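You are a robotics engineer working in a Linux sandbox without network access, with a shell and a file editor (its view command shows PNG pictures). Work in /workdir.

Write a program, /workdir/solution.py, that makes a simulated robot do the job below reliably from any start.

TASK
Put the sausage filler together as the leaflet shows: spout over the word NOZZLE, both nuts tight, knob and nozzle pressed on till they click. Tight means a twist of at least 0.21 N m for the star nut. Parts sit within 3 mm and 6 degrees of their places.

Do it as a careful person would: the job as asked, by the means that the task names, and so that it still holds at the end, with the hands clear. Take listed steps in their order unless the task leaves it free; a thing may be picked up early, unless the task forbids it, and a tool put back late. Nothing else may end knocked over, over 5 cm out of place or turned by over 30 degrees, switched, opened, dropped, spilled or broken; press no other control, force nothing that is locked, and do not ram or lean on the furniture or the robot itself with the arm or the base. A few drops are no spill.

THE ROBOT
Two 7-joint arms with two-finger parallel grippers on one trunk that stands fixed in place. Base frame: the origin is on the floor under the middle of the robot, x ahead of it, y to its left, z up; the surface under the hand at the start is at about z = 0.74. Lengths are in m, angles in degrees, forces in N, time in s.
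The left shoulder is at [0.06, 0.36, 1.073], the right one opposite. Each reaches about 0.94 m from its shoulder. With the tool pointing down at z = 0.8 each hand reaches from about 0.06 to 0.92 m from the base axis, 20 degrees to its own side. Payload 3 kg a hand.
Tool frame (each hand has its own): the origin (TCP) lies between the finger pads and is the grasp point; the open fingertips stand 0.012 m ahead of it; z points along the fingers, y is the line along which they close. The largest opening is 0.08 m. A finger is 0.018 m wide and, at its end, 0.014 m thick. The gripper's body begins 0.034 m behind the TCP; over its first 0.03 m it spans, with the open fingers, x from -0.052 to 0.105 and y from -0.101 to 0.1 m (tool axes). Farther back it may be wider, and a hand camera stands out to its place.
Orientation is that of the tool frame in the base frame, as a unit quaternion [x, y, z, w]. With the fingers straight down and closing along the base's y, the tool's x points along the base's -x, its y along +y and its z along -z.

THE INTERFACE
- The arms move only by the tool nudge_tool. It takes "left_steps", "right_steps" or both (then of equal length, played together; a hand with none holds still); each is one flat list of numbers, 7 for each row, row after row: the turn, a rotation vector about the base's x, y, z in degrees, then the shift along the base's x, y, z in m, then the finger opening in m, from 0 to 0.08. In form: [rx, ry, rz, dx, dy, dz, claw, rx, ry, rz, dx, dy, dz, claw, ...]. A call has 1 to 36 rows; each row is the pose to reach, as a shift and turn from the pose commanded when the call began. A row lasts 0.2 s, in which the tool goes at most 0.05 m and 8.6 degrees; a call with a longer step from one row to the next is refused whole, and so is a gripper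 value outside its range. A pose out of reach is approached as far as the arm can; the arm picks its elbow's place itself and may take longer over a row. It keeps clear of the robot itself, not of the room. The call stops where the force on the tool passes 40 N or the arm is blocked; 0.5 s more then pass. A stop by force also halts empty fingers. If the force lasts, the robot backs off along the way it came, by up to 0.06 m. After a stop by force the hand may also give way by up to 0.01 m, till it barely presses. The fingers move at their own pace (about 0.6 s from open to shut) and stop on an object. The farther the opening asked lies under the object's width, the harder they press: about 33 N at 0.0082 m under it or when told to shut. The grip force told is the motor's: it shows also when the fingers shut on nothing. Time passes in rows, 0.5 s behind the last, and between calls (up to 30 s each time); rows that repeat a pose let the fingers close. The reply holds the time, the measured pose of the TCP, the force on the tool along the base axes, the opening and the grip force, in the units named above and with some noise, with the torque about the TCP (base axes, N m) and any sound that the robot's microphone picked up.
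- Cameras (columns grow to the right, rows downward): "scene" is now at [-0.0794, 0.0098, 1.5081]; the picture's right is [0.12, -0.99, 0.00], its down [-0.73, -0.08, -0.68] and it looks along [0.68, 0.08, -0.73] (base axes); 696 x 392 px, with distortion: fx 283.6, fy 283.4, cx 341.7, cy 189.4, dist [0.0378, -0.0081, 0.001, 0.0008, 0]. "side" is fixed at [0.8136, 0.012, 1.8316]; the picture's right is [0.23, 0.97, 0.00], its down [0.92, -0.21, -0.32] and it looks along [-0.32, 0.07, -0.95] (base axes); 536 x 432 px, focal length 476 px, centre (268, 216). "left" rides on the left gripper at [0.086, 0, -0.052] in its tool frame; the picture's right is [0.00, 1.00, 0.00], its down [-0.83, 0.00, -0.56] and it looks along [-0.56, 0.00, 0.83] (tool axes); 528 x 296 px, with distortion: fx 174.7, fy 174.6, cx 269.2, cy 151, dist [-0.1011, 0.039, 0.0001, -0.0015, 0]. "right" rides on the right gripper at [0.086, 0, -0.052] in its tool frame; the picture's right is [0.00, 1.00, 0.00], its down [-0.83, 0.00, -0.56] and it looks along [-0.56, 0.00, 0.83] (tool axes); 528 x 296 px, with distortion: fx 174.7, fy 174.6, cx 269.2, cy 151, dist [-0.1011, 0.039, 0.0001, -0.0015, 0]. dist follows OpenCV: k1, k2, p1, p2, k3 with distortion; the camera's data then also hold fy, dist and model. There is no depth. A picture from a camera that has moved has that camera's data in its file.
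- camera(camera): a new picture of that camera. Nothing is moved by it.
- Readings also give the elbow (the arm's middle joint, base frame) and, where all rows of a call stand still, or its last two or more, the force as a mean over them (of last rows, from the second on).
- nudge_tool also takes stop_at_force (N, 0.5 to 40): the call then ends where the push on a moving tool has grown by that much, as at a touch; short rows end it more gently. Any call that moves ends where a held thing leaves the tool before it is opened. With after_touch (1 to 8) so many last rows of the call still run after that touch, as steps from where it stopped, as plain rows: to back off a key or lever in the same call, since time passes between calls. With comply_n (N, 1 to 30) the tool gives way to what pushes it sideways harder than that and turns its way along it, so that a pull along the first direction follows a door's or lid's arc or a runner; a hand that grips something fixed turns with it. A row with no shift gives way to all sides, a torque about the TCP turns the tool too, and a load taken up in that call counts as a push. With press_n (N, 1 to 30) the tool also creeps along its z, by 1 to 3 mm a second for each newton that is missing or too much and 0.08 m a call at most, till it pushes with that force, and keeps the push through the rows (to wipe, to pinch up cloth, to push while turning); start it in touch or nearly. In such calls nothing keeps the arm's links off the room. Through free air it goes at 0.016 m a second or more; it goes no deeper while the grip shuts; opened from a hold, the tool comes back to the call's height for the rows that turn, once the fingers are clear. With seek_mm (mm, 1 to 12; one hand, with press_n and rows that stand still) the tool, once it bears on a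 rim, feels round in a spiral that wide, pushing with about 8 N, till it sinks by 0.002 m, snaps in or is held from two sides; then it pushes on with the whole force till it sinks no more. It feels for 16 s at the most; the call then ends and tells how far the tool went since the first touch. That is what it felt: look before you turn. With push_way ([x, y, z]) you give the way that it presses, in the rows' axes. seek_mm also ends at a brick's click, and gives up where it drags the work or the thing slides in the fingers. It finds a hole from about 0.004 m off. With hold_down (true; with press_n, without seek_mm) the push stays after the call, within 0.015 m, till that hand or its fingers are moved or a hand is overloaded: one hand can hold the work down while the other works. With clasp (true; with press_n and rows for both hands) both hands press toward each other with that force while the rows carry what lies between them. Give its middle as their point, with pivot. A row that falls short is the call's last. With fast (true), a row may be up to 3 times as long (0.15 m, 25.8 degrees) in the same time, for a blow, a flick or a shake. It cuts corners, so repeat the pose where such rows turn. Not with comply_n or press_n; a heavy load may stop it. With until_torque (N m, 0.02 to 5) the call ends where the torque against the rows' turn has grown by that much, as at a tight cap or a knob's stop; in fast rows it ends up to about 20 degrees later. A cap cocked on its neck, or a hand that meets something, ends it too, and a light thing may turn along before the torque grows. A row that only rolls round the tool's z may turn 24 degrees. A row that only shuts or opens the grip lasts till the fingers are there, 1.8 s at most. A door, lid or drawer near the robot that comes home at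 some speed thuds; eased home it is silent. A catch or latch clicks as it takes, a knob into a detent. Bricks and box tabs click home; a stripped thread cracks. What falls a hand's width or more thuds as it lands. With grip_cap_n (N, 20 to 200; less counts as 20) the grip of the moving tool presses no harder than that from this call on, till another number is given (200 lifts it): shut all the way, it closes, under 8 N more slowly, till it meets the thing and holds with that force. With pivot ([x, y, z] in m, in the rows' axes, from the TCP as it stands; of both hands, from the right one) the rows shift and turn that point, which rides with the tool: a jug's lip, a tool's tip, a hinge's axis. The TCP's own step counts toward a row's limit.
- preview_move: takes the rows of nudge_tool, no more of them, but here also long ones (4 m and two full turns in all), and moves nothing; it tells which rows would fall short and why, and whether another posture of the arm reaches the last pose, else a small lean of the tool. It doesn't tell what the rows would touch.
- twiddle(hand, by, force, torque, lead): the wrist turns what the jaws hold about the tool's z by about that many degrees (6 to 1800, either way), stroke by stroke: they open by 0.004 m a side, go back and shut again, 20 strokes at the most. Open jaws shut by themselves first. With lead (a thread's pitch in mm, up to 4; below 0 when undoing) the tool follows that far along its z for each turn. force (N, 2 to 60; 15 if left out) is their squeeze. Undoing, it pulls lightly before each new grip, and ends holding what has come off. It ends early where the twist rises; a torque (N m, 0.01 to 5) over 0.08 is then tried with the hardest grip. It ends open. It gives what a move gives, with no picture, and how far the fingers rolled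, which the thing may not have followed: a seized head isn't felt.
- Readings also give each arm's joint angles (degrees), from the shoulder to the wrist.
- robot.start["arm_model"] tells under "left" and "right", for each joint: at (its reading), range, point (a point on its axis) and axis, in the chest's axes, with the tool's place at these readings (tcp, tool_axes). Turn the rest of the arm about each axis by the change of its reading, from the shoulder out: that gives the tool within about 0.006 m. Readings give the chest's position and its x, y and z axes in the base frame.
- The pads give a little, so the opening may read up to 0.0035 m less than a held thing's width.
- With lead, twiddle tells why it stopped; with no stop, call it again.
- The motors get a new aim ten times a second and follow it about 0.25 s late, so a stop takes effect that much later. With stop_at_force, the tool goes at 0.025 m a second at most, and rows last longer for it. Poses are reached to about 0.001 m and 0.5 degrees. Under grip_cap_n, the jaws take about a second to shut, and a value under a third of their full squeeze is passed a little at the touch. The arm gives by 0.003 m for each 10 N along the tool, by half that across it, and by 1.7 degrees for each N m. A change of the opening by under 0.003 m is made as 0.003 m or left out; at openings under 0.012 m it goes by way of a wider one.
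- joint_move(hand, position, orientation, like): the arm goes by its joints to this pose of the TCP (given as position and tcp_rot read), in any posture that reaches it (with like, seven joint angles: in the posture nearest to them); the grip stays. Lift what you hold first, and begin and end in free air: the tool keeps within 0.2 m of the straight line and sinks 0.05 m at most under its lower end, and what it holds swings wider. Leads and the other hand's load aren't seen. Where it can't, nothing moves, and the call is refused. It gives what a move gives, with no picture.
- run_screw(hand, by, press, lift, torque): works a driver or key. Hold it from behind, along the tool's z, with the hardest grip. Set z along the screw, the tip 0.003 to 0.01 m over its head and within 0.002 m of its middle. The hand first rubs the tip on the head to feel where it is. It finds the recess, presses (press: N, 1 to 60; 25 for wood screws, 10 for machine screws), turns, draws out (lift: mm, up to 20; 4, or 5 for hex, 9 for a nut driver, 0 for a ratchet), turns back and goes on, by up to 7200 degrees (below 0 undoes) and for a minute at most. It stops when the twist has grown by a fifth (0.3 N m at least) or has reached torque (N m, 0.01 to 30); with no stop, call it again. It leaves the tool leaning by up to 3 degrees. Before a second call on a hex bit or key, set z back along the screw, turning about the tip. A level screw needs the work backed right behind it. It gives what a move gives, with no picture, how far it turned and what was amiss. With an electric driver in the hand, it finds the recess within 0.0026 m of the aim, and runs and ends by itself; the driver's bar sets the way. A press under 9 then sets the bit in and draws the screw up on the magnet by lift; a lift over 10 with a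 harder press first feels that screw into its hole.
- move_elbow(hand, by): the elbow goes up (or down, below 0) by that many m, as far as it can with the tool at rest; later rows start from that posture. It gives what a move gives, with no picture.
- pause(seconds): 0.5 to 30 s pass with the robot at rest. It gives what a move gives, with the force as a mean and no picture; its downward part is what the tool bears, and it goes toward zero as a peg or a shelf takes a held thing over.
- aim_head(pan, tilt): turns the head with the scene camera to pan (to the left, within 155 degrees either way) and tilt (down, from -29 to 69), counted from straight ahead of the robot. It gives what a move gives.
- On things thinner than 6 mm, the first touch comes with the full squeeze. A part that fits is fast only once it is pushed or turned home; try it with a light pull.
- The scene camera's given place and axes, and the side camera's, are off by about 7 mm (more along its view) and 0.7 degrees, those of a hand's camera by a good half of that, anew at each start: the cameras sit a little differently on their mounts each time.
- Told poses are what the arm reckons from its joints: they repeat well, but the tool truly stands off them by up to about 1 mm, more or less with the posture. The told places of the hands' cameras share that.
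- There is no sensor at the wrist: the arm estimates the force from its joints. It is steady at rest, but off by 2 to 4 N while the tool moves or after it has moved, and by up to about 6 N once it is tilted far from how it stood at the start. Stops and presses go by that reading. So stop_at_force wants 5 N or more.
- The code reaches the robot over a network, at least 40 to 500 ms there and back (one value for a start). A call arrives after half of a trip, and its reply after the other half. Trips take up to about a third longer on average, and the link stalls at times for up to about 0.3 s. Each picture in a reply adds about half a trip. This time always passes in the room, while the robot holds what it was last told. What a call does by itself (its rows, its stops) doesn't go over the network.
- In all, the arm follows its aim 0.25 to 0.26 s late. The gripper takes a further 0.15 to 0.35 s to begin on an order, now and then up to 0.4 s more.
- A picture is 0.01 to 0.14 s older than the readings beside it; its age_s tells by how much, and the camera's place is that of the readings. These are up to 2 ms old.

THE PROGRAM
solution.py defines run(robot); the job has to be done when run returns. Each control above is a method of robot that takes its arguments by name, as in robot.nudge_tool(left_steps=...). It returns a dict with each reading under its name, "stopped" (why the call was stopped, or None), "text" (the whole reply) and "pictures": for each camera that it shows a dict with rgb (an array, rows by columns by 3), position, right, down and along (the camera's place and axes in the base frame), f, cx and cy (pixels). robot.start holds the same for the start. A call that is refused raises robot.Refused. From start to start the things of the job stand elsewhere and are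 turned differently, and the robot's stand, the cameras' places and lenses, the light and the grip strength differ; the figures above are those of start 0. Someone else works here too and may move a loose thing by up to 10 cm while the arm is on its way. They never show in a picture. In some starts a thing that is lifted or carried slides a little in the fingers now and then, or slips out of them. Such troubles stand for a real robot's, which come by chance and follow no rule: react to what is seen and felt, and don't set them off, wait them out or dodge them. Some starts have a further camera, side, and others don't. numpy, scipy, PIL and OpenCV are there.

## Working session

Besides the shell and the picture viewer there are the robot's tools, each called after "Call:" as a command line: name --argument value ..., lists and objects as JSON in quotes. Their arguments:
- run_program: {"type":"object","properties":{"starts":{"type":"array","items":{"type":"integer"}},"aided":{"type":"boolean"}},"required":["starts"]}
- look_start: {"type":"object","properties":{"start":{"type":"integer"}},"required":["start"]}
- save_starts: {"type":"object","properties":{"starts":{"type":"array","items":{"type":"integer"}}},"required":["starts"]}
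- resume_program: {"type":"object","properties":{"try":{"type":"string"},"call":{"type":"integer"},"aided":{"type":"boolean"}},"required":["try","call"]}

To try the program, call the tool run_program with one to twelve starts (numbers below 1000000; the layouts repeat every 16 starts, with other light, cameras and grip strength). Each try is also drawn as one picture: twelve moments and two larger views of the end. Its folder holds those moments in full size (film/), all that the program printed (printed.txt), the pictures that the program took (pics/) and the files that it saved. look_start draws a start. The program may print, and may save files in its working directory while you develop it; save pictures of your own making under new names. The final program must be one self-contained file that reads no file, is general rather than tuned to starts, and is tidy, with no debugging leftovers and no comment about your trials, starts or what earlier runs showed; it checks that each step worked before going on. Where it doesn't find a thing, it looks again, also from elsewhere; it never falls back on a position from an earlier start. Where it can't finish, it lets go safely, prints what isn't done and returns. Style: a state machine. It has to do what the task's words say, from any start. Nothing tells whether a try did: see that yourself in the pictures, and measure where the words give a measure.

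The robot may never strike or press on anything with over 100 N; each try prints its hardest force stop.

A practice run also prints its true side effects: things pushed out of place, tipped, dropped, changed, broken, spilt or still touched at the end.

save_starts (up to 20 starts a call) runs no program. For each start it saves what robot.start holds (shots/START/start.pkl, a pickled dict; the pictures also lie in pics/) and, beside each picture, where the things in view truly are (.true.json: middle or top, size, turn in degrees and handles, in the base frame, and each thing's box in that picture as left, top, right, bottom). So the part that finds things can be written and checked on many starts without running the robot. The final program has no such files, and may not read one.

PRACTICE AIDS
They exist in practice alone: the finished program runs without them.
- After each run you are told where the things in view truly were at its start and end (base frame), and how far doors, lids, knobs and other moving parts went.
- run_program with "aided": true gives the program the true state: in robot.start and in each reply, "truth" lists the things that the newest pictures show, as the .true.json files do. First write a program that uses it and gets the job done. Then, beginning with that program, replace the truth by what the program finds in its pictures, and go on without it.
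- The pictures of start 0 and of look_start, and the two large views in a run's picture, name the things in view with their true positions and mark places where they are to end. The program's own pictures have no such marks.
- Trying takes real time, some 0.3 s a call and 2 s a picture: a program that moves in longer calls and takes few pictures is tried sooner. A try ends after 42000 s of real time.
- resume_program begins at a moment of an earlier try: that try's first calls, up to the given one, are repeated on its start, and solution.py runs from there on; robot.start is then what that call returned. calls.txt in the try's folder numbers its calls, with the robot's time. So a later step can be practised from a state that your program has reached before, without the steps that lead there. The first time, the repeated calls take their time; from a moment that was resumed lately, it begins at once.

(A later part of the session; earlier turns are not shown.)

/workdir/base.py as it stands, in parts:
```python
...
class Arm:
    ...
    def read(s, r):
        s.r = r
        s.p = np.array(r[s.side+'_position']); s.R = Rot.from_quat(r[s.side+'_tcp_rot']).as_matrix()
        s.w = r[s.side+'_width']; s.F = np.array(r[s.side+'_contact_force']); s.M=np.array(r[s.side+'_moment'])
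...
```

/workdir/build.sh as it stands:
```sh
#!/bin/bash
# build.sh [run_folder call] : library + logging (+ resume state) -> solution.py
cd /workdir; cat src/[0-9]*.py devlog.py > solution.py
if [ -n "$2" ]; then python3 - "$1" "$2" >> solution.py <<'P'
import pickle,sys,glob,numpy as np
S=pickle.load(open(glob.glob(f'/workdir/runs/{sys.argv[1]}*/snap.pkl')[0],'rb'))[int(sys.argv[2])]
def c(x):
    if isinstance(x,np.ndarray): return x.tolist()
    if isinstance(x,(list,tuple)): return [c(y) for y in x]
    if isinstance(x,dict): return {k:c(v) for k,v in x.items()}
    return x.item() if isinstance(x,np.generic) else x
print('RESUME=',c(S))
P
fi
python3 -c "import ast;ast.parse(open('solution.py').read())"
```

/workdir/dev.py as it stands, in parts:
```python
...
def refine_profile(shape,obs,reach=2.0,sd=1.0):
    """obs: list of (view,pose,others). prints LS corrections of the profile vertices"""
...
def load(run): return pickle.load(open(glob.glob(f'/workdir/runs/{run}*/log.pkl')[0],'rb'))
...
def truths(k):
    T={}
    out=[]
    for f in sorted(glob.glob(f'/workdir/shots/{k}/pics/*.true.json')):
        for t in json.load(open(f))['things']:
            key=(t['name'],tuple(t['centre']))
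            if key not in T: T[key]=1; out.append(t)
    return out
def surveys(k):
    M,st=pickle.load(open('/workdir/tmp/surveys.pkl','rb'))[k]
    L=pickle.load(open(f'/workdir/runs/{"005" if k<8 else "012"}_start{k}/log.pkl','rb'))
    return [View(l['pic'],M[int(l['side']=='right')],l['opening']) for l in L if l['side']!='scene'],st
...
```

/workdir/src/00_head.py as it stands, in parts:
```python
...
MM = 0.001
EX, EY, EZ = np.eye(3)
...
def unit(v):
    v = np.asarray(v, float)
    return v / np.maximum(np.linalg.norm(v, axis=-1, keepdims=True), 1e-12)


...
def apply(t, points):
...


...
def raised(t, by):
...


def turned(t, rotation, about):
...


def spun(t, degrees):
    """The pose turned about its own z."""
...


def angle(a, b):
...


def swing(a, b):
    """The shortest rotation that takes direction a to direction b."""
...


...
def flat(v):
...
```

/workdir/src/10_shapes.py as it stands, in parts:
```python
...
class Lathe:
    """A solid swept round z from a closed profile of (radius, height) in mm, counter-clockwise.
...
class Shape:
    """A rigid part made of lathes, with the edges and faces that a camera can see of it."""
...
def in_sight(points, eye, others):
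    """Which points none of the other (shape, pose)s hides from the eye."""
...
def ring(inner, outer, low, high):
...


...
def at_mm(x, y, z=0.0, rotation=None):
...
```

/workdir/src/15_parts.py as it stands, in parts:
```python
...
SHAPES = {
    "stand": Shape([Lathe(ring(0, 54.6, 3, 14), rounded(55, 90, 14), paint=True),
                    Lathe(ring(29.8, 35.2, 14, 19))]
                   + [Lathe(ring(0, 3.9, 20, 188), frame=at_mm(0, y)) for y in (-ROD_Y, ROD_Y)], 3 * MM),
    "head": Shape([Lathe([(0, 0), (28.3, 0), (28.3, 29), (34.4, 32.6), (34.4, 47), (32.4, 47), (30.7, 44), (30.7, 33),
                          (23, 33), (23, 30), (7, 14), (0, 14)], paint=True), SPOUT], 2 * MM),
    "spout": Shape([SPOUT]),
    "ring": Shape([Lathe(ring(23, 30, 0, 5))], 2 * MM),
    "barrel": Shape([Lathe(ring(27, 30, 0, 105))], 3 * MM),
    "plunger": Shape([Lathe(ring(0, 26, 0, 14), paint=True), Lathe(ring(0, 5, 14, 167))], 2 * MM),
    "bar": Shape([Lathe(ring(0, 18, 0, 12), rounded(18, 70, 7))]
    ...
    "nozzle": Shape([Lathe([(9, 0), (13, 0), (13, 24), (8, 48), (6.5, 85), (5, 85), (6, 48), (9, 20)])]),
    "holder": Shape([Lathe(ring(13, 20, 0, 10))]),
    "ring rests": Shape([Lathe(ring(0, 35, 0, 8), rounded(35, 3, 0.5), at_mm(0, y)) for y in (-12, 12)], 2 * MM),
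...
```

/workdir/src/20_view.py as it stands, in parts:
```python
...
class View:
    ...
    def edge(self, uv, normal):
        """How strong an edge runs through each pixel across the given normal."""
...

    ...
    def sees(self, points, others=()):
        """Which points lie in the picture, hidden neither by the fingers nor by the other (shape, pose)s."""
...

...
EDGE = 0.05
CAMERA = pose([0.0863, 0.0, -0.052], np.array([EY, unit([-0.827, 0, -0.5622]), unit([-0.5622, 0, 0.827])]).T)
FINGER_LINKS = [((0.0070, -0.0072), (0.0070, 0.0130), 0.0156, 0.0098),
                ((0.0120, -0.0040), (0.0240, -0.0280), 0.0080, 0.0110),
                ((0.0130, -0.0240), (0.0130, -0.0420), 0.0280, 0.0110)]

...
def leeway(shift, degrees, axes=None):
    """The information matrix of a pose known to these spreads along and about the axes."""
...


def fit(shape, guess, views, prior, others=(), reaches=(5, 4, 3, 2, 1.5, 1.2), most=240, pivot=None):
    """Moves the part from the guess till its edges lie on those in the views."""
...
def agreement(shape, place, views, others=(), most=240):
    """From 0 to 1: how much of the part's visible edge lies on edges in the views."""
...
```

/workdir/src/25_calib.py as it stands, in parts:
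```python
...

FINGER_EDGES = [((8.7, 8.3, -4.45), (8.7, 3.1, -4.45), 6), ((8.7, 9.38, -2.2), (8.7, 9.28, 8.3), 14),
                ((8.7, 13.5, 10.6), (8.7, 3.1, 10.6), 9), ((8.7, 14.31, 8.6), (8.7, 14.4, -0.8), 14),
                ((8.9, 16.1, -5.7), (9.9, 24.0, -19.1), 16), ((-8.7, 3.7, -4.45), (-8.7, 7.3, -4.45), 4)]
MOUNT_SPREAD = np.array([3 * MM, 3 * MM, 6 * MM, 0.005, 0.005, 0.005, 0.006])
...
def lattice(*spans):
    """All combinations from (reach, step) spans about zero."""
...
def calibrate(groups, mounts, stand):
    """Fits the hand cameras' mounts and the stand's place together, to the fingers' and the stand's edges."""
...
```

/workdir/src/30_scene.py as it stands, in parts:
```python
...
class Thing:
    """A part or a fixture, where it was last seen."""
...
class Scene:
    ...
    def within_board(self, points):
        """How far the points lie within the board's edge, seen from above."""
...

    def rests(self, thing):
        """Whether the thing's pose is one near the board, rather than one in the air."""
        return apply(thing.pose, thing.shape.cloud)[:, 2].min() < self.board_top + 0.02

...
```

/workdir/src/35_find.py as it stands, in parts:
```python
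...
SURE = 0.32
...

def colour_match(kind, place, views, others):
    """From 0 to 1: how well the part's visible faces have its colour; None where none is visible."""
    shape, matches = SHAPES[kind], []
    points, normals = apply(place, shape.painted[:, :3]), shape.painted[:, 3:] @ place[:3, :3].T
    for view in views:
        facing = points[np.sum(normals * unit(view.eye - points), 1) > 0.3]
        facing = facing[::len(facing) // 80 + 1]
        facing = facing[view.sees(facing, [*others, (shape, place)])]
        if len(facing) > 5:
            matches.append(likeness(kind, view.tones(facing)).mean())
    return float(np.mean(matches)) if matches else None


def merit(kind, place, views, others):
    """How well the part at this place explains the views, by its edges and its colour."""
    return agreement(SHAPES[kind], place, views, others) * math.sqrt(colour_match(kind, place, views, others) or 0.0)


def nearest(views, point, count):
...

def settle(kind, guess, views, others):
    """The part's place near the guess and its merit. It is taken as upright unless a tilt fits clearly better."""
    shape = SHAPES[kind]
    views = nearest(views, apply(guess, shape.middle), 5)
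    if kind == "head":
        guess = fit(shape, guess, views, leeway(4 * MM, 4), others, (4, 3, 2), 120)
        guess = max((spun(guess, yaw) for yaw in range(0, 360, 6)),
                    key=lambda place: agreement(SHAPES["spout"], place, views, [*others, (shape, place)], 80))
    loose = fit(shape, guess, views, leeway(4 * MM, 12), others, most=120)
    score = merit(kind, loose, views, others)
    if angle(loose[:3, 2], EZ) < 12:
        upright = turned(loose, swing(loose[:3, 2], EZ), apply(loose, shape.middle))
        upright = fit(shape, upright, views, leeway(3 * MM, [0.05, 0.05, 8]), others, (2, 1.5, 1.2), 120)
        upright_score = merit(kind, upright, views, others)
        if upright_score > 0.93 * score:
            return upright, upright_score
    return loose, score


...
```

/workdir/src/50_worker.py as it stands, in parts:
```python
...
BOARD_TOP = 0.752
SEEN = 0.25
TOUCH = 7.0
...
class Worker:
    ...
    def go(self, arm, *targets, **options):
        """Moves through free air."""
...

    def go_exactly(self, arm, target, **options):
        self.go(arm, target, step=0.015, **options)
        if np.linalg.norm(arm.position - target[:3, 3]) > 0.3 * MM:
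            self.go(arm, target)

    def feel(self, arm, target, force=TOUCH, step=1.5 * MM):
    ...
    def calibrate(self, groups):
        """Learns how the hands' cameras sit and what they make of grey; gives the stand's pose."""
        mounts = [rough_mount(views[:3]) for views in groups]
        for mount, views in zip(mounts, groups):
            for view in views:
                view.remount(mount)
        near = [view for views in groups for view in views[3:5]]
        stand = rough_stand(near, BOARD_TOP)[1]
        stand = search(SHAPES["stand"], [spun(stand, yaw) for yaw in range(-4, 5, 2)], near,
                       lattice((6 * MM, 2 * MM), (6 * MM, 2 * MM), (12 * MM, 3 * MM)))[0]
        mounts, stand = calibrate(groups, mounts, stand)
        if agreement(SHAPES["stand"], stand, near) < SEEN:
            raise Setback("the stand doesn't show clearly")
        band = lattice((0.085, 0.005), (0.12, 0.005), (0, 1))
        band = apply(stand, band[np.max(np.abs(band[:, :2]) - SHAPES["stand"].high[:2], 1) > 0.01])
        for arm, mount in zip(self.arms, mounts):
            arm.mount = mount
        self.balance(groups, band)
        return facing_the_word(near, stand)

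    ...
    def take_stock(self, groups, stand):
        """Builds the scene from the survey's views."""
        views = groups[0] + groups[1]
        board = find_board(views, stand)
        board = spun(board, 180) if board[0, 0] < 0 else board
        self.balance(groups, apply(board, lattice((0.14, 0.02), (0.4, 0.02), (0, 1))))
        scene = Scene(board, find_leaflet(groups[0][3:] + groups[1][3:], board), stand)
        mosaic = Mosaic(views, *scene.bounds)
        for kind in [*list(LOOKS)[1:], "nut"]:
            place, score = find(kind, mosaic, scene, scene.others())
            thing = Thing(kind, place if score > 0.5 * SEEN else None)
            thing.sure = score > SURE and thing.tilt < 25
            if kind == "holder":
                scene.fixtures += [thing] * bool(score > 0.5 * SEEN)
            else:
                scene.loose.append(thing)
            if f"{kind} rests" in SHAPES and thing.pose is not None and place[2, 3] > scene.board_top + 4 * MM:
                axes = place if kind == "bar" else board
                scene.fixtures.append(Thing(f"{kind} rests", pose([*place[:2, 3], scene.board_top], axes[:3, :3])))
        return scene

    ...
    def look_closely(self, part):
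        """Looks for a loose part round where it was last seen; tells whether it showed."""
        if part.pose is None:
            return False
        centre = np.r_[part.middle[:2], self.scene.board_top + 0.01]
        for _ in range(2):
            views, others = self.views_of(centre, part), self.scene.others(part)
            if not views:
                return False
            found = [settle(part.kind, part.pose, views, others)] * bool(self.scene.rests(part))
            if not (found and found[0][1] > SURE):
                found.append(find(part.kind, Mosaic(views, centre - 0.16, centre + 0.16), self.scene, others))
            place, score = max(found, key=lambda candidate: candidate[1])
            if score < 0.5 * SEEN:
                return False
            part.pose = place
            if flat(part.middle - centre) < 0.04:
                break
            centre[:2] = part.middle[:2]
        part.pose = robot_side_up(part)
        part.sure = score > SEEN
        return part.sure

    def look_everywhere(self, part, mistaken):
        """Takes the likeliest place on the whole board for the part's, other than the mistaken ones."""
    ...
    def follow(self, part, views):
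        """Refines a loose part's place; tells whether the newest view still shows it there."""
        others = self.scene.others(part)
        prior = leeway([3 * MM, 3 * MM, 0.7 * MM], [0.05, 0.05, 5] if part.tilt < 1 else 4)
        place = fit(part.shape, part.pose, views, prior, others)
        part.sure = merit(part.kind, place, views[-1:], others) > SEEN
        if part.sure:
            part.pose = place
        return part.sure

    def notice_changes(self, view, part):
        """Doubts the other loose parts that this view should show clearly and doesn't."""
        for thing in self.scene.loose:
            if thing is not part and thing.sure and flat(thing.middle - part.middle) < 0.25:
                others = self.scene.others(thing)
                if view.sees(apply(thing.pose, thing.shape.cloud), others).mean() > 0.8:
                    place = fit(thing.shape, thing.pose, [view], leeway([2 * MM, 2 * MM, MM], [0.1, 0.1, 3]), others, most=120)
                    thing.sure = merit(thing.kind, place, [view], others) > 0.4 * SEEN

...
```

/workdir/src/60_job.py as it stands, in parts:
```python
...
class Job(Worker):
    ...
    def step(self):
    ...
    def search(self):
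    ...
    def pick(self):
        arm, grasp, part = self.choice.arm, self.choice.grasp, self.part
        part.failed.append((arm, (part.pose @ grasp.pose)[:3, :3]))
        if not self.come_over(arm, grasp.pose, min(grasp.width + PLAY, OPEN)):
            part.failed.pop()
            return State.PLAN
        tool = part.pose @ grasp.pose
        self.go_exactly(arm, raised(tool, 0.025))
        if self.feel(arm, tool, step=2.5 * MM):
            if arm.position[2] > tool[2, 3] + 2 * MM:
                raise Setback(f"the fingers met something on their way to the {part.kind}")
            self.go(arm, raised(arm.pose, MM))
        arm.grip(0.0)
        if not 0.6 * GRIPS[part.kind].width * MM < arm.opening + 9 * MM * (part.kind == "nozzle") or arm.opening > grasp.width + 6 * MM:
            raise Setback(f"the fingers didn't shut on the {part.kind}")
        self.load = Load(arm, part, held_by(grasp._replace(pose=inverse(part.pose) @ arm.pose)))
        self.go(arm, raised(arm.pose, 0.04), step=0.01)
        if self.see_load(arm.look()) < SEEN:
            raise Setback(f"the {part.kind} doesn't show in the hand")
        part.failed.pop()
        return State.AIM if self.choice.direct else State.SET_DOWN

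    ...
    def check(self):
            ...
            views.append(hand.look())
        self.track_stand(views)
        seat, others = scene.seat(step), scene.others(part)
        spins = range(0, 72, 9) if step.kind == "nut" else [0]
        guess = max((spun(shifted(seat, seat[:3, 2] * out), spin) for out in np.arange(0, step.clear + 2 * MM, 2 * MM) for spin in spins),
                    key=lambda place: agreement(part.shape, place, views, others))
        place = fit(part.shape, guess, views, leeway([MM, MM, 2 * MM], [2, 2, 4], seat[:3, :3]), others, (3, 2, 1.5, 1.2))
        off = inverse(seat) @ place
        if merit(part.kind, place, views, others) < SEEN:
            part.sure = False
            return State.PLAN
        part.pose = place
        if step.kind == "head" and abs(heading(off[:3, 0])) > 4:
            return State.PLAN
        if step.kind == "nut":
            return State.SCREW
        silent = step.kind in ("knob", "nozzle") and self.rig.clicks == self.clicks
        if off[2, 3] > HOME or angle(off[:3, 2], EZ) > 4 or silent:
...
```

```bash
cd /workdir; python3 - <<'E'
def sub(p,a,b,n=1):
    s=open(p).read(); assert s.count(a)>=1,(p,a[:60]); open(p,'w').write(s.replace(a,b))
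sub('src/35_find.py','''def settle(kind''','''def spout_turn(place, views, others):
    """By how much the head has to be turned about its axis for its spout to lie on the spout's gleam."""
    skin = SHAPES["spout"].skin[SHAPES["spout"].skin[:, 0] < -40 * MM]

    def gleam(degrees):
        head = spun(place, degrees)
        points, normals = apply(head, skin[:, :3]), skin[:, 3:] @ head[:3, :3].T
        total, count = 0.0, 15 * len(views)
        for view in views:
            ray = unit(points - view.eye)
            shown = points[(np.sum(normals * ray, 1) < -0.1) & view.sees(points, others)
                           & in_sight(points + ray * 0.09, view.eye, [(SHAPES["bowl"], head)])]
            strength = view.edge(*view.normals(shown, head[:3, 0]))
            total, count = total + np.sum(strength / (strength + EDGE)), count + len(shown)
        return total / count

    return max(range(-180, 180, 4), key=gleam)


def settle(kind''')
sub('src/35_find.py','''        guess = max((spun(guess, yaw) for yaw in range(0, 360, 6)),
                    key=lambda place: agreement(SHAPES["spout"], place, views, [*others, (shape, place)], 80))
''','''        guess = spun(guess, spout_turn(guess, views, others))
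''')
sub('src/15_parts.py','''    "head": Shape([Lathe([(0, 0), (28.3, 0), (28.3, 29), (34.4, 32.6), (34.4, 47), (32.4, 47), (30.7, 44), (30.7, 33),
                          (23, 33), (23, 30), (7, 14), (0, 14)], paint=True), SPOUT], 2 * MM),
''','''    "head": Shape([BOWL, SPOUT], 2 * MM),
    "bowl": Shape([BOWL], 4 * MM),
''')
sub('src/15_parts.py','''SPOUT = ''','''BOWL = Lathe([(0, 0), (28.3, 0), (28.3, 29), (34.4, 32.6), (34.4, 47), (32.4, 47), (30.7, 44), (30.7, 33),
              (23, 33), (23, 30), (7, 14), (0, 14)], paint=True)
SPOUT = ''')
sub('src/30_scene.py','''    def rests(self''','''    def grounded(self, kind, place):
        """An upright part's pose, set on the floor that it stands on."""
        floors = [self.board_top if self.within_board(place[:3, 3]) > 0 else self.table_top]
        if f"{kind} rests" in SHAPES:
            floors.append(self.board_top + SHAPES[f"{kind} rests"].high[2])
        rise = min(np.array(floors) - place[2, 3], key=abs)
        return raised(place, rise) if angle(place[:3, 2], EZ) < 1 and abs(rise) < 3.5 * MM else place

    def rests(self''')
sub('src/50_worker.py','''SEEN = 0.25''','''SEEN = 0.16''')
sub('src/50_worker.py','''            thing = Thing(kind, place if score > 0.5 * SEEN else None)
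            thing.sure = score > SURE and thing.tilt < 25
            if kind == "holder":
                scene.fixtures += [thing] * bool(score > 0.5 * SEEN)''','''            thing = Thing(kind, scene.grounded(kind, place) if score > SEEN else None)
            thing.sure = score > SURE and thing.tilt < 25
            if kind == "holder":
                scene.fixtures += [thing] * bool(score > SEEN)''')
sub('src/50_worker.py','''            if score < 0.5 * SEEN:
                return False
            part.pose = place
''','''            if score < SEEN:
                return False
            part.pose = self.scene.grounded(part.kind, place)
''')
sub('src/50_worker.py','''        part.sure = score > SEEN
        return part.sure

    def look_every''','''        part.sure = score > 1.5 * SEEN
        return part.sure

    def look_every''')
sub('src/50_worker.py','''        prior = leeway([3 * MM, 3 * MM, 0.7 * MM], [0.05, 0.05, 5] if part.tilt < 1 else 4)
        place = fit(part.shape, part.pose, views, prior, others)
        part.sure = merit(part.kind, place, views[-1:], others) > SEEN
        if part.sure:
            part.pose = place
        return part.sure
''','''        prior = leeway([3 * MM, 3 * MM, 0.02 * MM], [0.02, 0.02, 5]) if part.tilt < 1 else leeway([3 * MM, 3 * MM, 0.7 * MM], 4)
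        place = fit(part.shape, part.pose, views, prior, others)
        nearby = search(part.shape, [part.pose], views[-1:], lattice((0.02, 0.001), (0.02, 0.001), (0, 1)), others)[0]
        score, rival = (merit(part.kind, t, views[-1:], others) for t in (place, fit(part.shape, nearby, views[-1:], prior, others)))
        part.sure = score > max(SEEN, 0.8 * rival) and (part.kind != "head" or abs(spout_turn(place, views, others)) < 15)
        if part.sure:
            part.pose = place
        return part.sure
''')
sub('src/50_worker.py','''> 0.4 * SEEN''','''> 0.6 * SEEN''')
sub('src/50_worker.py','''        if agreement(SHAPES["stand"], stand, near) < SEEN:''','''        if agreement(SHAPES["stand"], stand, near) < SURE:''')
sub('src/50_worker.py','''    def go_exactly(self, arm, target, **options):
        self.go(arm, target, step=0.015, **options)
        if np.linalg.norm(arm.position - target[:3, 3]) > 0.3 * MM:
            self.go(arm, target)
''','''    def edge_to(self, arm, target):
        """Moves exactly to the target among things, slowly enough to stop at a touch."""
        self.go(arm, target, step=5 * MM, spin=3, stop_at_force=10)
        if np.linalg.norm(arm.position - target[:3, 3]) > 0.3 * MM:
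            self.go(arm, target, stop_at_force=10)
''')
sub('src/60_job.py','self.go_exactly(','self.edge_to(')
E
./build.sh
```

```text
(no output)
```

Call:
run_program --starts '[0]' --aided true

```text
start 0: the program ran to its end; ended at 764 s after 356 calls; force stops 0; side effects: none; picture: runs/014_start0/film.png
truly, at the start (base frame, m): outlet head middle [0.599, 0.25, 0.775], turned -90.0 degrees; sealing ring middle [0.445, 0.25, 0.762], turned -90.0 degrees; filler barrel middle [0.562, 0.452, 0.804], turned 8.0 degrees; plunger middle [0.673, 0.441, 0.835], turned -85.0 degrees; cross bar middle [0.62, -0.25, 0.772], turned -90.0 degrees; guide bush middle [0.455, 0.078, 0.762], turned 57.0 degrees; star nut middle [0.598, -0.121, 0.763], turned -30.0 degrees; star nut middle [0.471, -0.075, 0.763], turned -2.0 degrees; plunger knob middle [0.614, -0.391, 0.767], turned 55.0 degrees; filling nozzle middle [0.445, -0.245, 0.763], turned -27.0 degrees; filler stand middle [0.595, 0.03, 0.846], turned -90.0 degrees; grey chopping board middle [0.535, 0.03, 0.753], turned -90.0 degrees; leaflet middle [0.839, -0.001, 0.873], turned -87.0 degrees
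truly, at the end (base frame, m): outlet head middle [0.585, 0.03, 0.791], turned -88.0 degrees; sealing ring middle [0.596, 0.031, 0.804], turned -142.0 degrees; filler barrel middle [0.597, 0.03, 0.859], turned -31.0 degrees; plunger middle [0.597, 0.03, 0.89], turned -128.0 degrees; cross bar middle [0.62, -0.25, 0.772], turned -90.0 degrees; guide bush middle [0.455, 0.078, 0.762], turned 57.0 degrees; star nut middle [0.598, -0.121, 0.763], turned -30.0 degrees; star nut middle [0.471, -0.075, 0.763], turned -2.0 degrees; plunger knob middle [0.614, -0.391, 0.767], turned 55.0 degrees; filling nozzle middle [0.447, -0.243, 0.762], turned 43.0 degrees; pepper pot middle [0.505, -0.655, 0.773], turned -90.0 degrees; salt pot middle [0.505, -0.735, 0.773], turned -90.0 degrees
Not done: plunger, cross bar, guide bush, right star nut, left star nut, knob, nozzle.
```

```bash
cd /workdir; cat > lg.sh <<'E'
#!/bin/bash
# lg.sh run from to [all] : compact log between call numbers
f=$(ls -d /workdir/runs/$1*/log.txt | head -1)
awk -v a=$2 -v b=$3 '/^#/{n=substr($1,2)+0} n>=a && n<=b' $f | if [ "$4" = all ]; then cat; else grep -Ev '^#[0-9]+ t[0-9]+ nud . +(stop_at_force=10 )?p\[[^]]*\] F\[[^]]*\] w[0-9.]+ $' | sed -E 's/^#([0-9]+) camera [a-z]+ (\[[0-9]+\])/\2/' | tr '\n' '~' | sed -E 's/(\[[0-9]+\])~ +/\1 /g' | tr '~' '\n'; fi | sed -E 's/ +/ /g; s/\[ /[/g; s/ \]/]/g; s/ax\[-?0\. -?0\. 1\.\] //; s/stop_at_force/sf/; s/stopped in row [0-9]+ \([a-z]+ hand\): //; s/\(the readings are from after the stop\)//' | cut -c1-190
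E
chmod +x lg.sh; ./lg.sh 014 30 190
```

```text
[13]
[14]
[15] closely nozzle True 0.44 [407.5 -227.1 765.7] ax[0.887 -0.456 -0.071] yaw-24.7 err[0. -1. -0.] tilt94/95
== PLAN step0 after call 35
== PICK step0 head left direct=True cost5.4 room30 lean0 w5
[16] follow head 0.31 [610.3 249.5 751.5] yaw-1.0 err[1. -0. 0.] tilt0/90
[17] follow head 0.24 [610.3 249.7 751.5] yaw-1.0 err[1. -0. 0.] tilt0/90
[18] follow head 0.21 [610.4 249.9 751.5] yaw-0.9 err[1. 0. 0.] tilt0/90
#45 t102 nud l sf=7.0 p[642.5 249.9 799.5] F[1.2, -0.5, -1.0] w0.0244 
[19] load 0.42 [-1.1 -32.1 49.4] ax[0.004 -0.006 -1.] yaw89.7 err[0. -2. -2.] tilt1/91
== AIM step0 head
[20] load 0.44 [-0.5 -31.9 49.6] ax[-0.005 -0.009 -1.] yaw90.4 err[0. -0. -2.] tilt0/90
 stand True 0.57 [595.3 30.2 751.6] yaw-0.0 err[0. 0. 1.] tilt0/0
 base [595.3 30.2 751.6] yaw-0.0
[21] load 0.50 [0.2 -31.8 49.4] ax[-0.01 -0.012 -1.] yaw90.8 err[-0. 1. -2.] tilt0/90
 stand True 0.51 [595. 30.6 751.5] yaw0.0 err[-0. 1. 1.] tilt0/0
 base [595. 30.6 751.5] yaw0.0
[22] load 0.50 [0.3 -31.6 49.3] ax[-0.01 -0.015 -1.] yaw91.2 err[0. 0. -2.] tilt0/90
 stand True 0.5 [595.4 30.3 751.6] yaw0.0 err[0. 0. 1.] tilt0/0
 base [595.4 30.3 751.6] yaw0.0
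== INSERT step0 head
#61 t130 nud l sf=7.0 p[627. 31.6 823.1] F[-0.2, -0.4, -2.3] w0.005 
#62 t132 nud l sf=7.0 p[627.3 31. 815.5] F[-0.6, -1.2, -1.3] w0.005 TOUCH
 left -0.6 [0.5 -0.4]
#63 t136 nud l press_n=8.0 p[627.8 30.7 815.2] F[-3.0, 0.5, 5.7] w0.005 
[23] load 0.47 [0.8 -31.8 48.8] ax[-0.016 -0.011 -1.] yaw91.4 err[1. 0. -1.] tilt0/89
#66 t141 nud l sf=12 p[627.5 31.6 856.6] F[0.9, -1.1, -1.4] w0.0178 
== CHECK step0 head
[24]
[25] stand True 0.56 [595. 30.2 751.7] yaw-0.2 err[-0. 0. 1.] tilt0/0
 check PLAN 0.27 [595. 30.2 767.7] yaw0.2 err[-1. 0. 0.] tilt0/90
== PLAN step1 after call 69
== PICK step1 ring left direct=True cost7.7 room50 lean0 w7
[26] follow ring 0.54 [445.4 249.5 759.5] yaw4.2 err[0. -1. 0.] tilt0/0
[27] follow ring 0.39 [444.9 249.9 759.5] yaw3.6 err[-0. -0. 0.] tilt0/0
[28] follow ring 0.31 [444.9 250.2 759.5] yaw4.0 err[-0. 0. 0.] tilt0/0
#78 t160 nud l sf=7.0 p[461. 270.8 773.9] F[1.0, -1.5, -1.1] w0.0261 
[29] load 0.78 [-0.6 -25.8 15.5] ax[0.01 0.004 -1.] yaw135.2 err[0. -1. -1.] tilt1/1
== AIM step1 ring
[30] load 0.76 [-0.9 -25.9 15.7] ax[0.012 0.007 -1.] yaw135.0 err[0. -1. -1.] tilt0/0
 stand True 0.52 [595.7 29.2 751.6] yaw-0.7 err[1. -1. 1.] tilt0/0
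 base [596.1 29.7 767.5] ax[0.001 0. 1.] yaw0.6
[31] load 0.77 [-0.8 -25.9 15.6] ax[0.009 0.007 -1.] yaw134.9 err[0. -0. -2.] tilt1/1
 stand True 0.49 [595.2 30.6 751.6] yaw0.0 err[0. 1. 1.] tilt0/0
 base [595.8 30.9 767.6] ax[0. -0.001 1.] yaw1.2
[32] load 0.77 [-0.7 -25.9 15.6] ax[0.008 0.007 -1.] yaw134.9 err[0. -0. -1.] tilt0/0
 stand True 0.51 [595.2 30.5 751.7] yaw0.1 err[0. 1. 1.] tilt0/0
 base [595.8 30.8 767.6] ax[-0. -0.002 1.] yaw1.6
== INSERT step1 ring
#93 t186 nud l sf=7.0 p[620.6 30.9 826.5] F[-0.3, -1.1, 2.2] w0.0073 
 left 9.9 [-0.1 -0.3]
[33] load 0.72 [-0.5 -25.8 14.9] ax[-0.001 0.017 -1.] yaw135.0 err[-0. -0. -2.] tilt0/1
#97 t192 nud l sf=12 p[619.6 31.3 870.7] F[1.4, 0.5, -1.4] w0.0211 
== CHECK step1 ring
[34]
[35] stand True 0.57 [595. 30.4 751.6] yaw0.1 err[0. 0. 1.] tilt0/0
 check PLAN 0.33 [595.6 30.6 801.1] ax[-0. -0.002 1.] yaw1.0 err[-0. -0. -0.] tilt0/0
== PLAN step2 after call 100
== PICK step2 barrel left direct=True cost4.0 room50 lean0 w60
[36] follow barrel 0.31 [562.4 451.6 751.5] yaw-1.8 err[0. -0. 0.] tilt0/0
[37] follow barrel 0.3 [562.4 451.6 751.5] yaw-5.3 err[0. -0. 0.] tilt0/0
[38] follow barrel 0.2 [562.7 451.6 751.5] yaw-6.1 err[1. -0. 0.] tilt0/0
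#109 t210 nud l sf=7.0 p[561.5 451.5 849.] F[1.0, 0.7, -0.8] w0.0799 
[39] load 0.67 [-0.3 0.3 99.] ax[-0.006 -0.003 -1.] yaw164.9 err[2. -0. -1.] tilt0/0
== AIM step2 barrel
[40] load 0.70 [-0.4 0.4 99.1] ax[-0.008 -0.004 -1.] yaw164.2 err[1. -1. -2.] tilt0/0
 stand True 0.62 [595.4 29.4 751.5] yaw-0.0 err[0. -1. 1.] tilt0/0
 base [596.2 29.1 767.5] ax[-0.001 -0.002 1.] yaw0.6
[41] load 0.70 [-0.3 0.4 99.1] ax[-0.009 -0.004 -1.] yaw163.9 err[1. -1. -2.] tilt0/0
 stand True 0.55 [595.8 30.8 751.4] yaw-0.6 err[1. 1. 1.] tilt0/0
 base [596.5 29.9 767.4] ax[-0. -0.002 1.] yaw0.2
[42] load 0.71 [-0.1 0.4 99.1] ax[-0.01 -0.004 -1.] yaw163.4 err[1. -1. -2.] tilt0/1
 stand True 0.5 [595.7 30.7 751.4] yaw-0.5 err[1. 1. 1.] tilt0/0
 base [596.4 29.8 767.3] ax[-0. -0.002 1.] yaw0.3
== INSERT step2 barrel
#124 t238 nud l sf=7.0 p[595.2 30.9 903.9] F[-0.5, -0.7, 2.9] w0.0591 
 left -1.1 [-0. 0.3]
#125 t242 nud l press_n=14.0 p[595.4 30.5 903.9] F[-1.0, 0.6, 11.1] w0.0591 
[43] load 0.66 [0.1 0.4 99.2] ax[-0.013 -0.004 -1.] yaw163.0 err[1. -1. -1.] tilt0/0
#128 t248 nud l sf=12 p[594.8 31.6 942.2] F[0.5, 0.5, -0.2] w0.0723 
== CHECK step2 barrel
[44]
[45] stand True 0.54 [595.3 30.8 751.3] yaw-0.4 err[0. 1. 1.] tilt0/0
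 check PLAN 0.24 [596. 29.8 805.8] ax[-0. -0.002 1.] yaw0.3 err[-0. -0. -1.] tilt0/0
== PLAN step3 after call 131
== PICK step3 plunger left direct=True cost3.6 room50 lean0 w10
[46] follow plunger 0.61 [673.6 440.3 751.5] yaw-0.9 err[1. -1. 0.] tilt0/0
[47] follow plunger 0.55 [673.6 440.3 751.5] yaw-2.1 err[1. -1. 0.] tilt0/0
[48] follow plunger 0.46 [673.5 440.2 751.5] yaw-2.0 err[0. -1. 0.] tilt0/0
#140 t266 nud l sf=7.0 p[672.5 440.5 911.9] F[0.9, -1.0, -0.2] w0.0294 
[49] load 0.68 [1. -0.3 160.8] ax[-0.009 0.002 -1.] yaw164.9 err[1. -0. -1.] tilt0/0
== AIM step3 plunger
[50] load 0.59 [0.3 -0.3 161.1] ax[-0.007 0.003 -1.] yaw164.9 err[1. -2. -1.] tilt0/0
 stand True 0.54 [595.5 30.2 751.2] yaw0.1 err[1. 0. 1.] tilt0/0
 base [596.5 29.6 805.7] ax[-0.001 -0.001 1.] yaw0.7
[51] load 0.60 [0.5 -0.1 161.4] ax[-0.011 0.002 -1.] yaw164.9 err[0. -2. -1.] tilt0/0
 stand True 0.54 [595. 29.5 751.2] yaw-0.5 err[-0. -1. 1.] tilt0/0
 base [595.5 29.2 805.6] ax[-0.002 -0.001 1.] yaw-0.1
[52] load 0.63 [0.4 -0.2 161.6] ax[-0.014 0.002 -1.] yaw165.1 err[1. -2. -1.] tilt0/0
 stand True 0.56 [595.8 29. 751.2] yaw-0.6 err[1. -1. 1.] tilt0/0
 base [596.7 28.3 805.6] ax[0. -0.001 1.] yaw-0.2
== INSERT step3 plunger
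#152 t286 nud l sf=7.0 p[595. 29.6 1069.2] F[-0.2, 0.5, -0.8] w0.0099 TOUCH
 left 102.2 [1.2 0.1]
#153 t289 nud l press_n=28.0 p[595. 29.1 1015.3] F[-0.7, 0.0, 9.9] w0.0099 
#154 t293 nud l press_n=28.0 p[596.5 28.9 966.5] F[-3.7, 2.0, 24.1] w0.0099 
#155 t297 nud l press_n=28.0 p[596.4 29. 966.3] F[-3.3, 0.4, 25.7] w0.0099 
[53] load 0.60 [-1.1 -1. 161.7] ax[-0.008 0.006 -1.] yaw165.1 err[3. -5. -1.] tilt1/0
#158 t303 nud l sf=12 p[594. 30.5 997.2] F[-0.4, -1.5, -1.5] w0.0231 
== CHECK step3 plunger
[54]
[55] stand True 0.56 [595.5 30.6 751.] yaw-0.5 err[0. 1. 1.] tilt0/0
 check PLAN 0.05 [600.6 24.2 805.2] ax[-0.013 0.018 1.] yaw-45.5 err[2. -4. -1.] tilt1/0
== PLAN step3 after call 161
== SEARCH step3 plunger
 closely plunger False 0.05 [600.6 24.2 805.2] ax[-0.013 0.018 1.] yaw-45.5 err[2. -4. -1.] tilt1/0
[56]
[57]
[58]
[59]
[60]
[61]
[62]
[63]
[64]
[65]
[66]
[67] stand True 0.56 [595.5 28.9 751.2] yaw0.0 err[0. -1. 1.] tilt0/0
[68]
```

```bash
cd /workdir; cat > t24.py <<'E'
exec(open('/workdir/dev.py').read())
from collections import defaultdict
D=defaultdict(list)
for k in range(16):
    vs,st=surveys(k); TP=pickle.load(open('/workdir/tmp/trueposes.pkl','rb'))[k]; T=truths(k); s=[t for t in T if 'stand' in t['name']][0]
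    D['stand'].append(np.r_[st[:2,3]-s['centre'][:2],st[2,3]-0.752]*1e3)
    for kind,p,_ in TP:
        if angle(p[:3,2],EZ)>4: continue
        p=turned(p,swing(p[:3,2],EZ),p[:3,3]); oth=[(SHAPES[a],q) for a,q,_ in TP if q is not p and np.linalg.norm(q[:3,3]-p[:3,3])>0.005]+[(SHAPES['stand'],st)]
        q=fit(SHAPES[kind],p,nearest(vs,p[:3,3],6),leeway(0.003,[0.02,0.02,4]),oth,(3,2,1.5,1.2,1.2))
        t=min([t for t in T if kind in t['name']],key=lambda t:flat(np.array(t['centre'])-q[:3,3]))
        D[kind].append(np.r_[apply(q,SHAPES[kind].middle)[:2]-t['centre'][:2],q[2,3]-0.752-{'ring':.008,'bar':.014}.get(kind,0)]*1e3)
for k,v in D.items(): v=np.array(v); print(k,len(v),np.median(v,0).round(1),(1.48*np.median(np.abs(v-np.median(v,0)),0)).round(1))
print(np.array(D['stand'])[:,2].round(1)); print(np.array(D['head'])[:,2].round(1))
M=np.array([pickle.load(open('/workdir/tmp/surveys.pkl','rb'))[k][0] for k in range(16)]).reshape(-1,7); print((M.mean(0)*1e3).round(1),(M.std(0)*1e3).round(1))
E
python3 t24.py
```

```text
stand 16 [-0.2 -0.  -0.2] [0.7 0.7 0.6]
head 16 [-0.1  0.6 -1.6] [0.6 0.9 0.6]
ring 16 [-0.6  0.  -0.8] [0.6 1.  0.3]
barrel 13 [-0.   0.1 -1.7] [0.7 0.8 0.8]
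plunger 16 [-0.4  0.2  0.3] [0.9 1.1 0.5]
bar 16 [-0.3  0.1 -2.2] [0.8 0.8 0.8]
bush 13 [-0.2  0.4 -1.5] [0.8 0.7 0.7]
nut 28 [-1.3 -0.3 -1.4] [0.7 0.7 0.7]
knob 15 [-0.   0.  -1.2] [0.4 0.5 0.5]
[-0.6  0.8 -0.8 -0.5  1.1 -0.2 -0.2 -1.3 -0.2 -0.7  0.1  0.2 -0.7 -0.8 -0.1  0. ]
[-1.8 -1.6 -2.  -2.4 -1.4 -1.4 -2.  -0.4 -1.5 -1.6 -2.  -0.9 -1.2 -1.7 -2.2 -1.2]
[-0.3 -1.   2.1 -0.1  0.6 -0.7  0.8] [2.2 2.3 4.7 4.  3.3 3.5 1.5]
```

```bash
cd /workdir; python3 - <<'E'
def sub(p,a,b,n=1):
    s=open(p).read(); assert s.count(a)>=1,(p,a[:60]); open(p,'w').write(s.replace(a,b))
sub('src/25_calib.py','''FINGER_EDGES = [((8.7, 8.3, -4.45), (8.7, 3.1, -4.45), 6), ((8.7, 9.38, -2.2), (8.7, 9.28, 8.3), 14),
                ((8.7, 13.5, 10.6), (8.7, 3.1, 10.6), 9), ((8.7, 14.31, 8.6), (8.7, 14.4, -0.8), 14),
                ((8.9, 16.1, -5.7), (9.9, 24.0, -19.1), 16), ((-8.7, 3.7, -4.45), (-8.7, 7.3, -4.45), 4)]''',
'''FINGER_EDGES = [((8.7, 8.3, -5.95), (8.7, 3.1, -5.95), 6), ((8.7, 9.38, -3.7), (8.7, 9.28, 6.8), 14),
                ((8.7, 13.5, 9.1), (8.7, 3.1, 9.1), 9), ((8.7, 14.31, 7.1), (8.7, 14.4, -2.3), 14),
                ((8.9, 16.1, -7.2), (9.9, 24.0, -20.6), 16), ((-8.7, 3.7, -5.95), (-8.7, 7.3, -5.95), 4)]''')
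sub('src/20_view.py','''FINGER_LINKS = [((0.0070, -0.0072), (0.0070, 0.0130), 0.0156, 0.0098),
                ((0.0120, -0.0040), (0.0240, -0.0280), 0.0080, 0.0110),
                ((0.0130, -0.0240), (0.0130, -0.0420), 0.0280, 0.0110)]''','''FINGER_LINKS = [((0.0070, -0.0087), (0.0070, 0.0115), 0.0156, 0.0098),
                ((0.0120, -0.0055), (0.0240, -0.0295), 0.0080, 0.0110),
                ((0.0130, -0.0255), (0.0130, -0.0435), 0.0280, 0.0110)]''')
E
cp tmp/surveys.pkl tmp/surveys_old.pkl
cat > t25.py <<'E'
exec(open('/workdir/dev.py').read())
S=pickle.load(open('tmp/surveys_old.pkl','rb')); out={}
dz=np.r_[CAMERA[:3,:3].T@[0,0,-0.0015],0,0,0,0]
for k in range(16):
    vs,st=surveys(k); M,st=calibrate([vs[:6],vs[6:]],[m+dz for m in S[k][0]],raised(S[k][1],0.0012)); out[k]=(M,st)
pickle.dump(out,open('tmp/surveys.pkl','wb'))
E
cat > t26.py <<'E'
exec(open('/workdir/dev.py').read())
from collections import defaultdict
O=defaultdict(list)
for k in range(16):
    vs,st=surveys(k); TP=pickle.load(open('/workdir/tmp/trueposes.pkl','rb'))[k]
    for kind,p,_ in TP+[('stand',st,0),('holder',st@at_mm(-150,-200),0)]:
        if angle(p[:3,2],EZ)>4 or kind not in sys.argv[1:]: continue
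        oth=[(SHAPES[a],q) for a,q,_ in TP+[('stand',st,0)] if np.linalg.norm(q[:3,3]-p[:3,3])>0.005]
        p=turned(p,swing(p[:3,2],EZ),p[:3,3]); p[2,3]=0.752+{'ring':.008,'bar':.014}.get(kind,0); nv=nearest(vs,p[:3,3],6)
        q=fit(SHAPES[kind],p,nv,leeway([0.003,0.003,1e-5],[0.02,0.02,4]),oth,(3,2,1.5,1.2))
        O[kind]+=[(v,q,oth) for v in nv[::2 if kind=='stand' else 1]][:4]
for kind,o in O.items(): print(kind); refine_profile(SHAPES[kind],o,1.5,1.0)
E
export OMP_NUM_THREADS=1 OPENBLAS_NUM_THREADS=1; python3 t25.py; (python3 t24.py > tmp/a.txt &); python3 t26.py stand head ring barrel plunger bar bush nut knob holder; cat tmp/a.txt
```

```text
head
    (-0.0?,-0.0?) (27.9,-0.0?) (28.3?,29.0?) (33.8,32.3) (34.7,47.4) (32.8,44.3) (30.1,40.3?) (30.2,35.3) (21.9,33.9) (21.8,33.7) (7.8,12.4) (0.0?,14.0?)
    (6.0?,27.0?) (9.7?,27.0?) (9.4,37.5?) (8.3,38.0?) (8.3,55.7) (6.5,55.6)
ring
    (22.7,2.7) (29.7,2.2?) (30.1,4.9) (22.5,4.9)
barrel
    (26.6,-0.0?) (29.5,0.3) (29.8,104.4) (26.6,105.2)
plunger
    (0.0?,0.0?) (25.5,0.8) (26.2,14.6) (-0.5?,14.2?)
    (-0.0?,14.0?) (4.6,14.9?) (4.9,166.6) (0.0?,167.0?)
bar
    (-0.0?,0.0?) (16.7,1.3) (17.9,11.5) (-0.2,12.6)
    (0.0?,11.9?) (4.8,12.2?) (4.4,12.0?) (-0.0?,12.0?)
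    (-0.0?,11.9?) (10.1,12.1?) (10.1,11.8) (0.0?,12.0?)
    (-0.0?,11.9?) (4.7,12.8?) (4.3?,12.1?) (-0.0?,12.0?)
bush
    (5.3,-0.2?) (9.5,0.5?) (9.9?,10.0?) (13.4,9.2) (13.9,19.4) (4.7,19.7)
nut
    (0.0?,8.0?) (14.8?,7.7?) (16.8,9.8) (16.7,20.4) (15.8,21.3) (-0.0?,22.0?)
    (4.0?,0.0?) (8.1?,0.1?) (8.0?,8.0?) (4.0?,8.0?)
knob
    (5.0?,0.0?) (12.1,0.2?) (11.8?,7.2?) (20.6,14.7?) (21.8,18.1?) (21.7,23.1) (20.5,25.8?) (17.0?,28.0?) (11.0?,29.5?) (0.0?,30.0?) (0.0?,15.0?) (5.0?,15.0?)
stand
    (-0.0?,3.0?) (53.7,2.9) (54.7,14.2) (-0.3,14.7)
    (29.7?,14.0?) (35.2,14.5?) (34.6,19.0) (30.4,19.3)
    (0.0?,20.0?) (3.5,19.7?) (3.8,188.0) (-0.0?,188.0?)
    (0.0?,20.0?) (3.5,19.2?) (3.7,187.8) (-0.0?,188.0?)
holder
    (13.3,-0.2?) (19.6,-1.5?) (21.0,12.0) (13.4,12.5)
stand 16 [ 0.1 -0.1  0.9] [0.7 0.8 0.7]
head 16 [ 0.2  0.6 -0.6] [0.6 0.9 0.4]
ring 16 [-0.4  0.   0.5] [0.6 0.9 0.3]
barrel 13 [ 0.1  0.1 -0.3] [0.7 0.9 0.4]
plunger 16 [-0.1 -0.   1.5] [1.  0.8 0.7]
bar 16 [-0.  0. -1.] [0.8 0.7 0.8]
bush 13 [ 0.   0.4 -0.4] [0.8 0.7 0.5]
nut 28 [-1.1 -0.3 -0.2] [0.7 0.8 0.8]
knob 15 [0.2 0.1 0. ] [0.3 0.6 0.5]
[ 0.5  2.   0.3  0.5  2.2  0.8  1.  -0.1  1.   0.3  1.1  1.4  0.4  0.4  1.   1.1]
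[-0.8 -0.7 -1.1 -1.5 -0.4 -0.5 -1.1 -0.2 -0.5 -0.6 -1.   0.1 -0.4 -0.7 -1.5 -0.5]
[-0.3 -0.1  0.8  0.7  0.6 -0.7  1.5] [2.2 2.3 4.7 4.  3.5 3.6 1.6]
```

```bash
cd /workdir; cat > ed.py <<'E'
def sub(p,a,b):
    p='/workdir/src/'+[f for f in __import__('os').listdir('/workdir/src') if f.startswith(p)][0] if p[0].isdigit() else p
    s=open(p).read(); assert s.count(a)>=1,(p,a[:70]); open(p,'w').write(s.replace(a,b))
def redef(p,name,new,indent='    '):
    """replace a whole def (method by default) by new text"""
    import re,os
    p='/workdir/src/'+[f for f in os.listdir('/workdir/src') if f.startswith(p)][0]; s=open(p).read()
    m=re.search(r'^'+indent+r'def '+name+r'\(.*\n(?:(?:'+indent+r' .*)?\n)*',s,re.M); assert m,name
    old=m.group(0); tail=old[len(old.rstrip('\n')):]
    open(p,'w').write(s[:m.start()]+(new.strip('\n')+tail if new.strip() else '')+s[m.end():])
E
python3 - <<'E'
from ed import *
sub('15','''BOWL = Lathe([(0, 0), (28.3, 0), (28.3, 29), (34.4, 32.6), (34.4, 47), (32.4, 47), (30.7, 44), (30.7, 33),
              (23, 33), (23, 30), (7, 14), (0, 14)], paint=True)''','''BOWL = Lathe([(0, 0), (28, 0), (28, 29), (34.2, 32.4), (34.5, 47), (32.6, 47), (30.5, 42), (30.5, 33.5),
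              (22.2, 33.5), (22.2, 31), (7.6, 13), (0, 13)], paint=True)''')
sub('15','ring(0, 54.6, 3, 14)','ring(0, 54.8, 3, 14.3)')
sub('15','Lathe(ring(0, 26, 0, 14), paint=True), Lathe(ring(0, 5, 14, 167))','Lathe(ring(0, 26, 0.5, 15), paint=True), Lathe(ring(0, 4.9, 15, 167))')
sub('15','Lathe(ring(13, 20, 0, 10))','Lathe(ring(13.4, 20.7, 0, 12))')
sub('15','Lathe(ring(27, 30, 0, 105))','Lathe(ring(26.7, 29.9, 0, 105))')
sub('15','Lathe(ring(23, 30, 0, 5))','Lathe(ring(22.6, 30, 0, 5))')
sub('35','''    return agreement(SHAPES[kind], place, views, others) * math.sqrt(colour_match(kind, place, views, others) or 0.0)''',
'''    return agreement(SHAPES[kind], place, views, others) * math.sqrt(colour_match(kind, place, views, others, unseen))''')
sub('35','def merit(kind, place, views, others):','def merit(kind, place, views, others, unseen=0.0):')
sub('35','''def colour_match(kind, place, views, others):
    """From 0 to 1: how well the part's visible faces have its colour; None where none is visible."""''','''def colour_match(kind, place, views, others, unseen):
    """From 0 to 1: how well the part's visible faces have its colour; `unseen` where none is visible."""''')
sub('35','if matches else None','if matches else unseen')
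sub('60','''        if merit(part.kind, place, views, others) < SEEN:
            part.sure = False''','''        if (agreement(part.shape, place, views, others) if step.kind == "plunger" else merit(part.kind, place, views, others)) < SEEN:
            part.sure = False''')
sub('35',', others, unseen=0.0):',', others):'); sub('35',', others, unseen))',', others))'); sub('35',', others, unseen):',', others):'); sub('35','; `unseen` where none is visible','') ; sub('35','if matches else unseen','if matches else 0.0')
sub('50','''        self.held = None''','') if 0 else 0
E
./build.sh
```

```text
(no output)
```

Call:
run_program --starts '[0]' --aided true

```text
start 0: the program ran to its end; ended at 378 s after 182 calls; force stops 0; side effects: none; picture: runs/015_start0/film.png
truly, at the start (base frame, m): outlet head middle [0.599, 0.25, 0.775], turned -90.0 degrees; sealing ring middle [0.445, 0.25, 0.762], turned -90.0 degrees; filler barrel middle [0.562, 0.452, 0.804], turned 8.0 degrees; plunger middle [0.673, 0.441, 0.835], turned -85.0 degrees; cross bar middle [0.62, -0.25, 0.772], turned -90.0 degrees; guide bush middle [0.455, 0.078, 0.762], turned 57.0 degrees; star nut middle [0.598, -0.121, 0.763], turned -30.0 degrees; star nut middle [0.471, -0.075, 0.763], turned -2.0 degrees; plunger knob middle [0.614, -0.391, 0.767], turned 55.0 degrees; filling nozzle middle [0.445, -0.245, 0.763], turned -27.0 degrees; filler stand middle [0.595, 0.03, 0.846], turned -90.0 degrees; grey chopping board middle [0.535, 0.03, 0.753], turned -90.0 degrees; leaflet middle [0.839, -0.001, 0.873], turned -87.0 degrees
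truly, at the end (base frame, m): outlet head middle [0.585, 0.029, 0.791], turned -88.0 degrees; sealing ring middle [0.595, 0.029, 0.804], turned -140.0 degrees; filler barrel middle [0.596, 0.029, 0.859], turned -40.0 degrees; plunger middle [0.575, 0.06, 0.939], turned -140.0 degrees; cross bar middle [0.62, -0.25, 0.772], turned -90.0 degrees; guide bush middle [0.455, 0.078, 0.762], turned 57.0 degrees; star nut middle [0.598, -0.121, 0.763], turned -30.0 degrees; star nut middle [0.471, -0.075, 0.763], turned -2.0 degrees; plunger knob middle [0.614, -0.391, 0.767], turned 55.0 degrees; filling nozzle middle [0.447, -0.243, 0.762], turned 43.0 degrees; pepper pot middle [0.505, -0.655, 0.773], turned -90.0 degrees; salt pot middle [0.505, -0.735, 0.773], turned -90.0 degrees
press: the left hand didn't get there: out of reach
press: the left hand didn't get there: out of reach
Not done: plunger, cross bar, guide bush, right star nut, left star nut, knob, nozzle.
```

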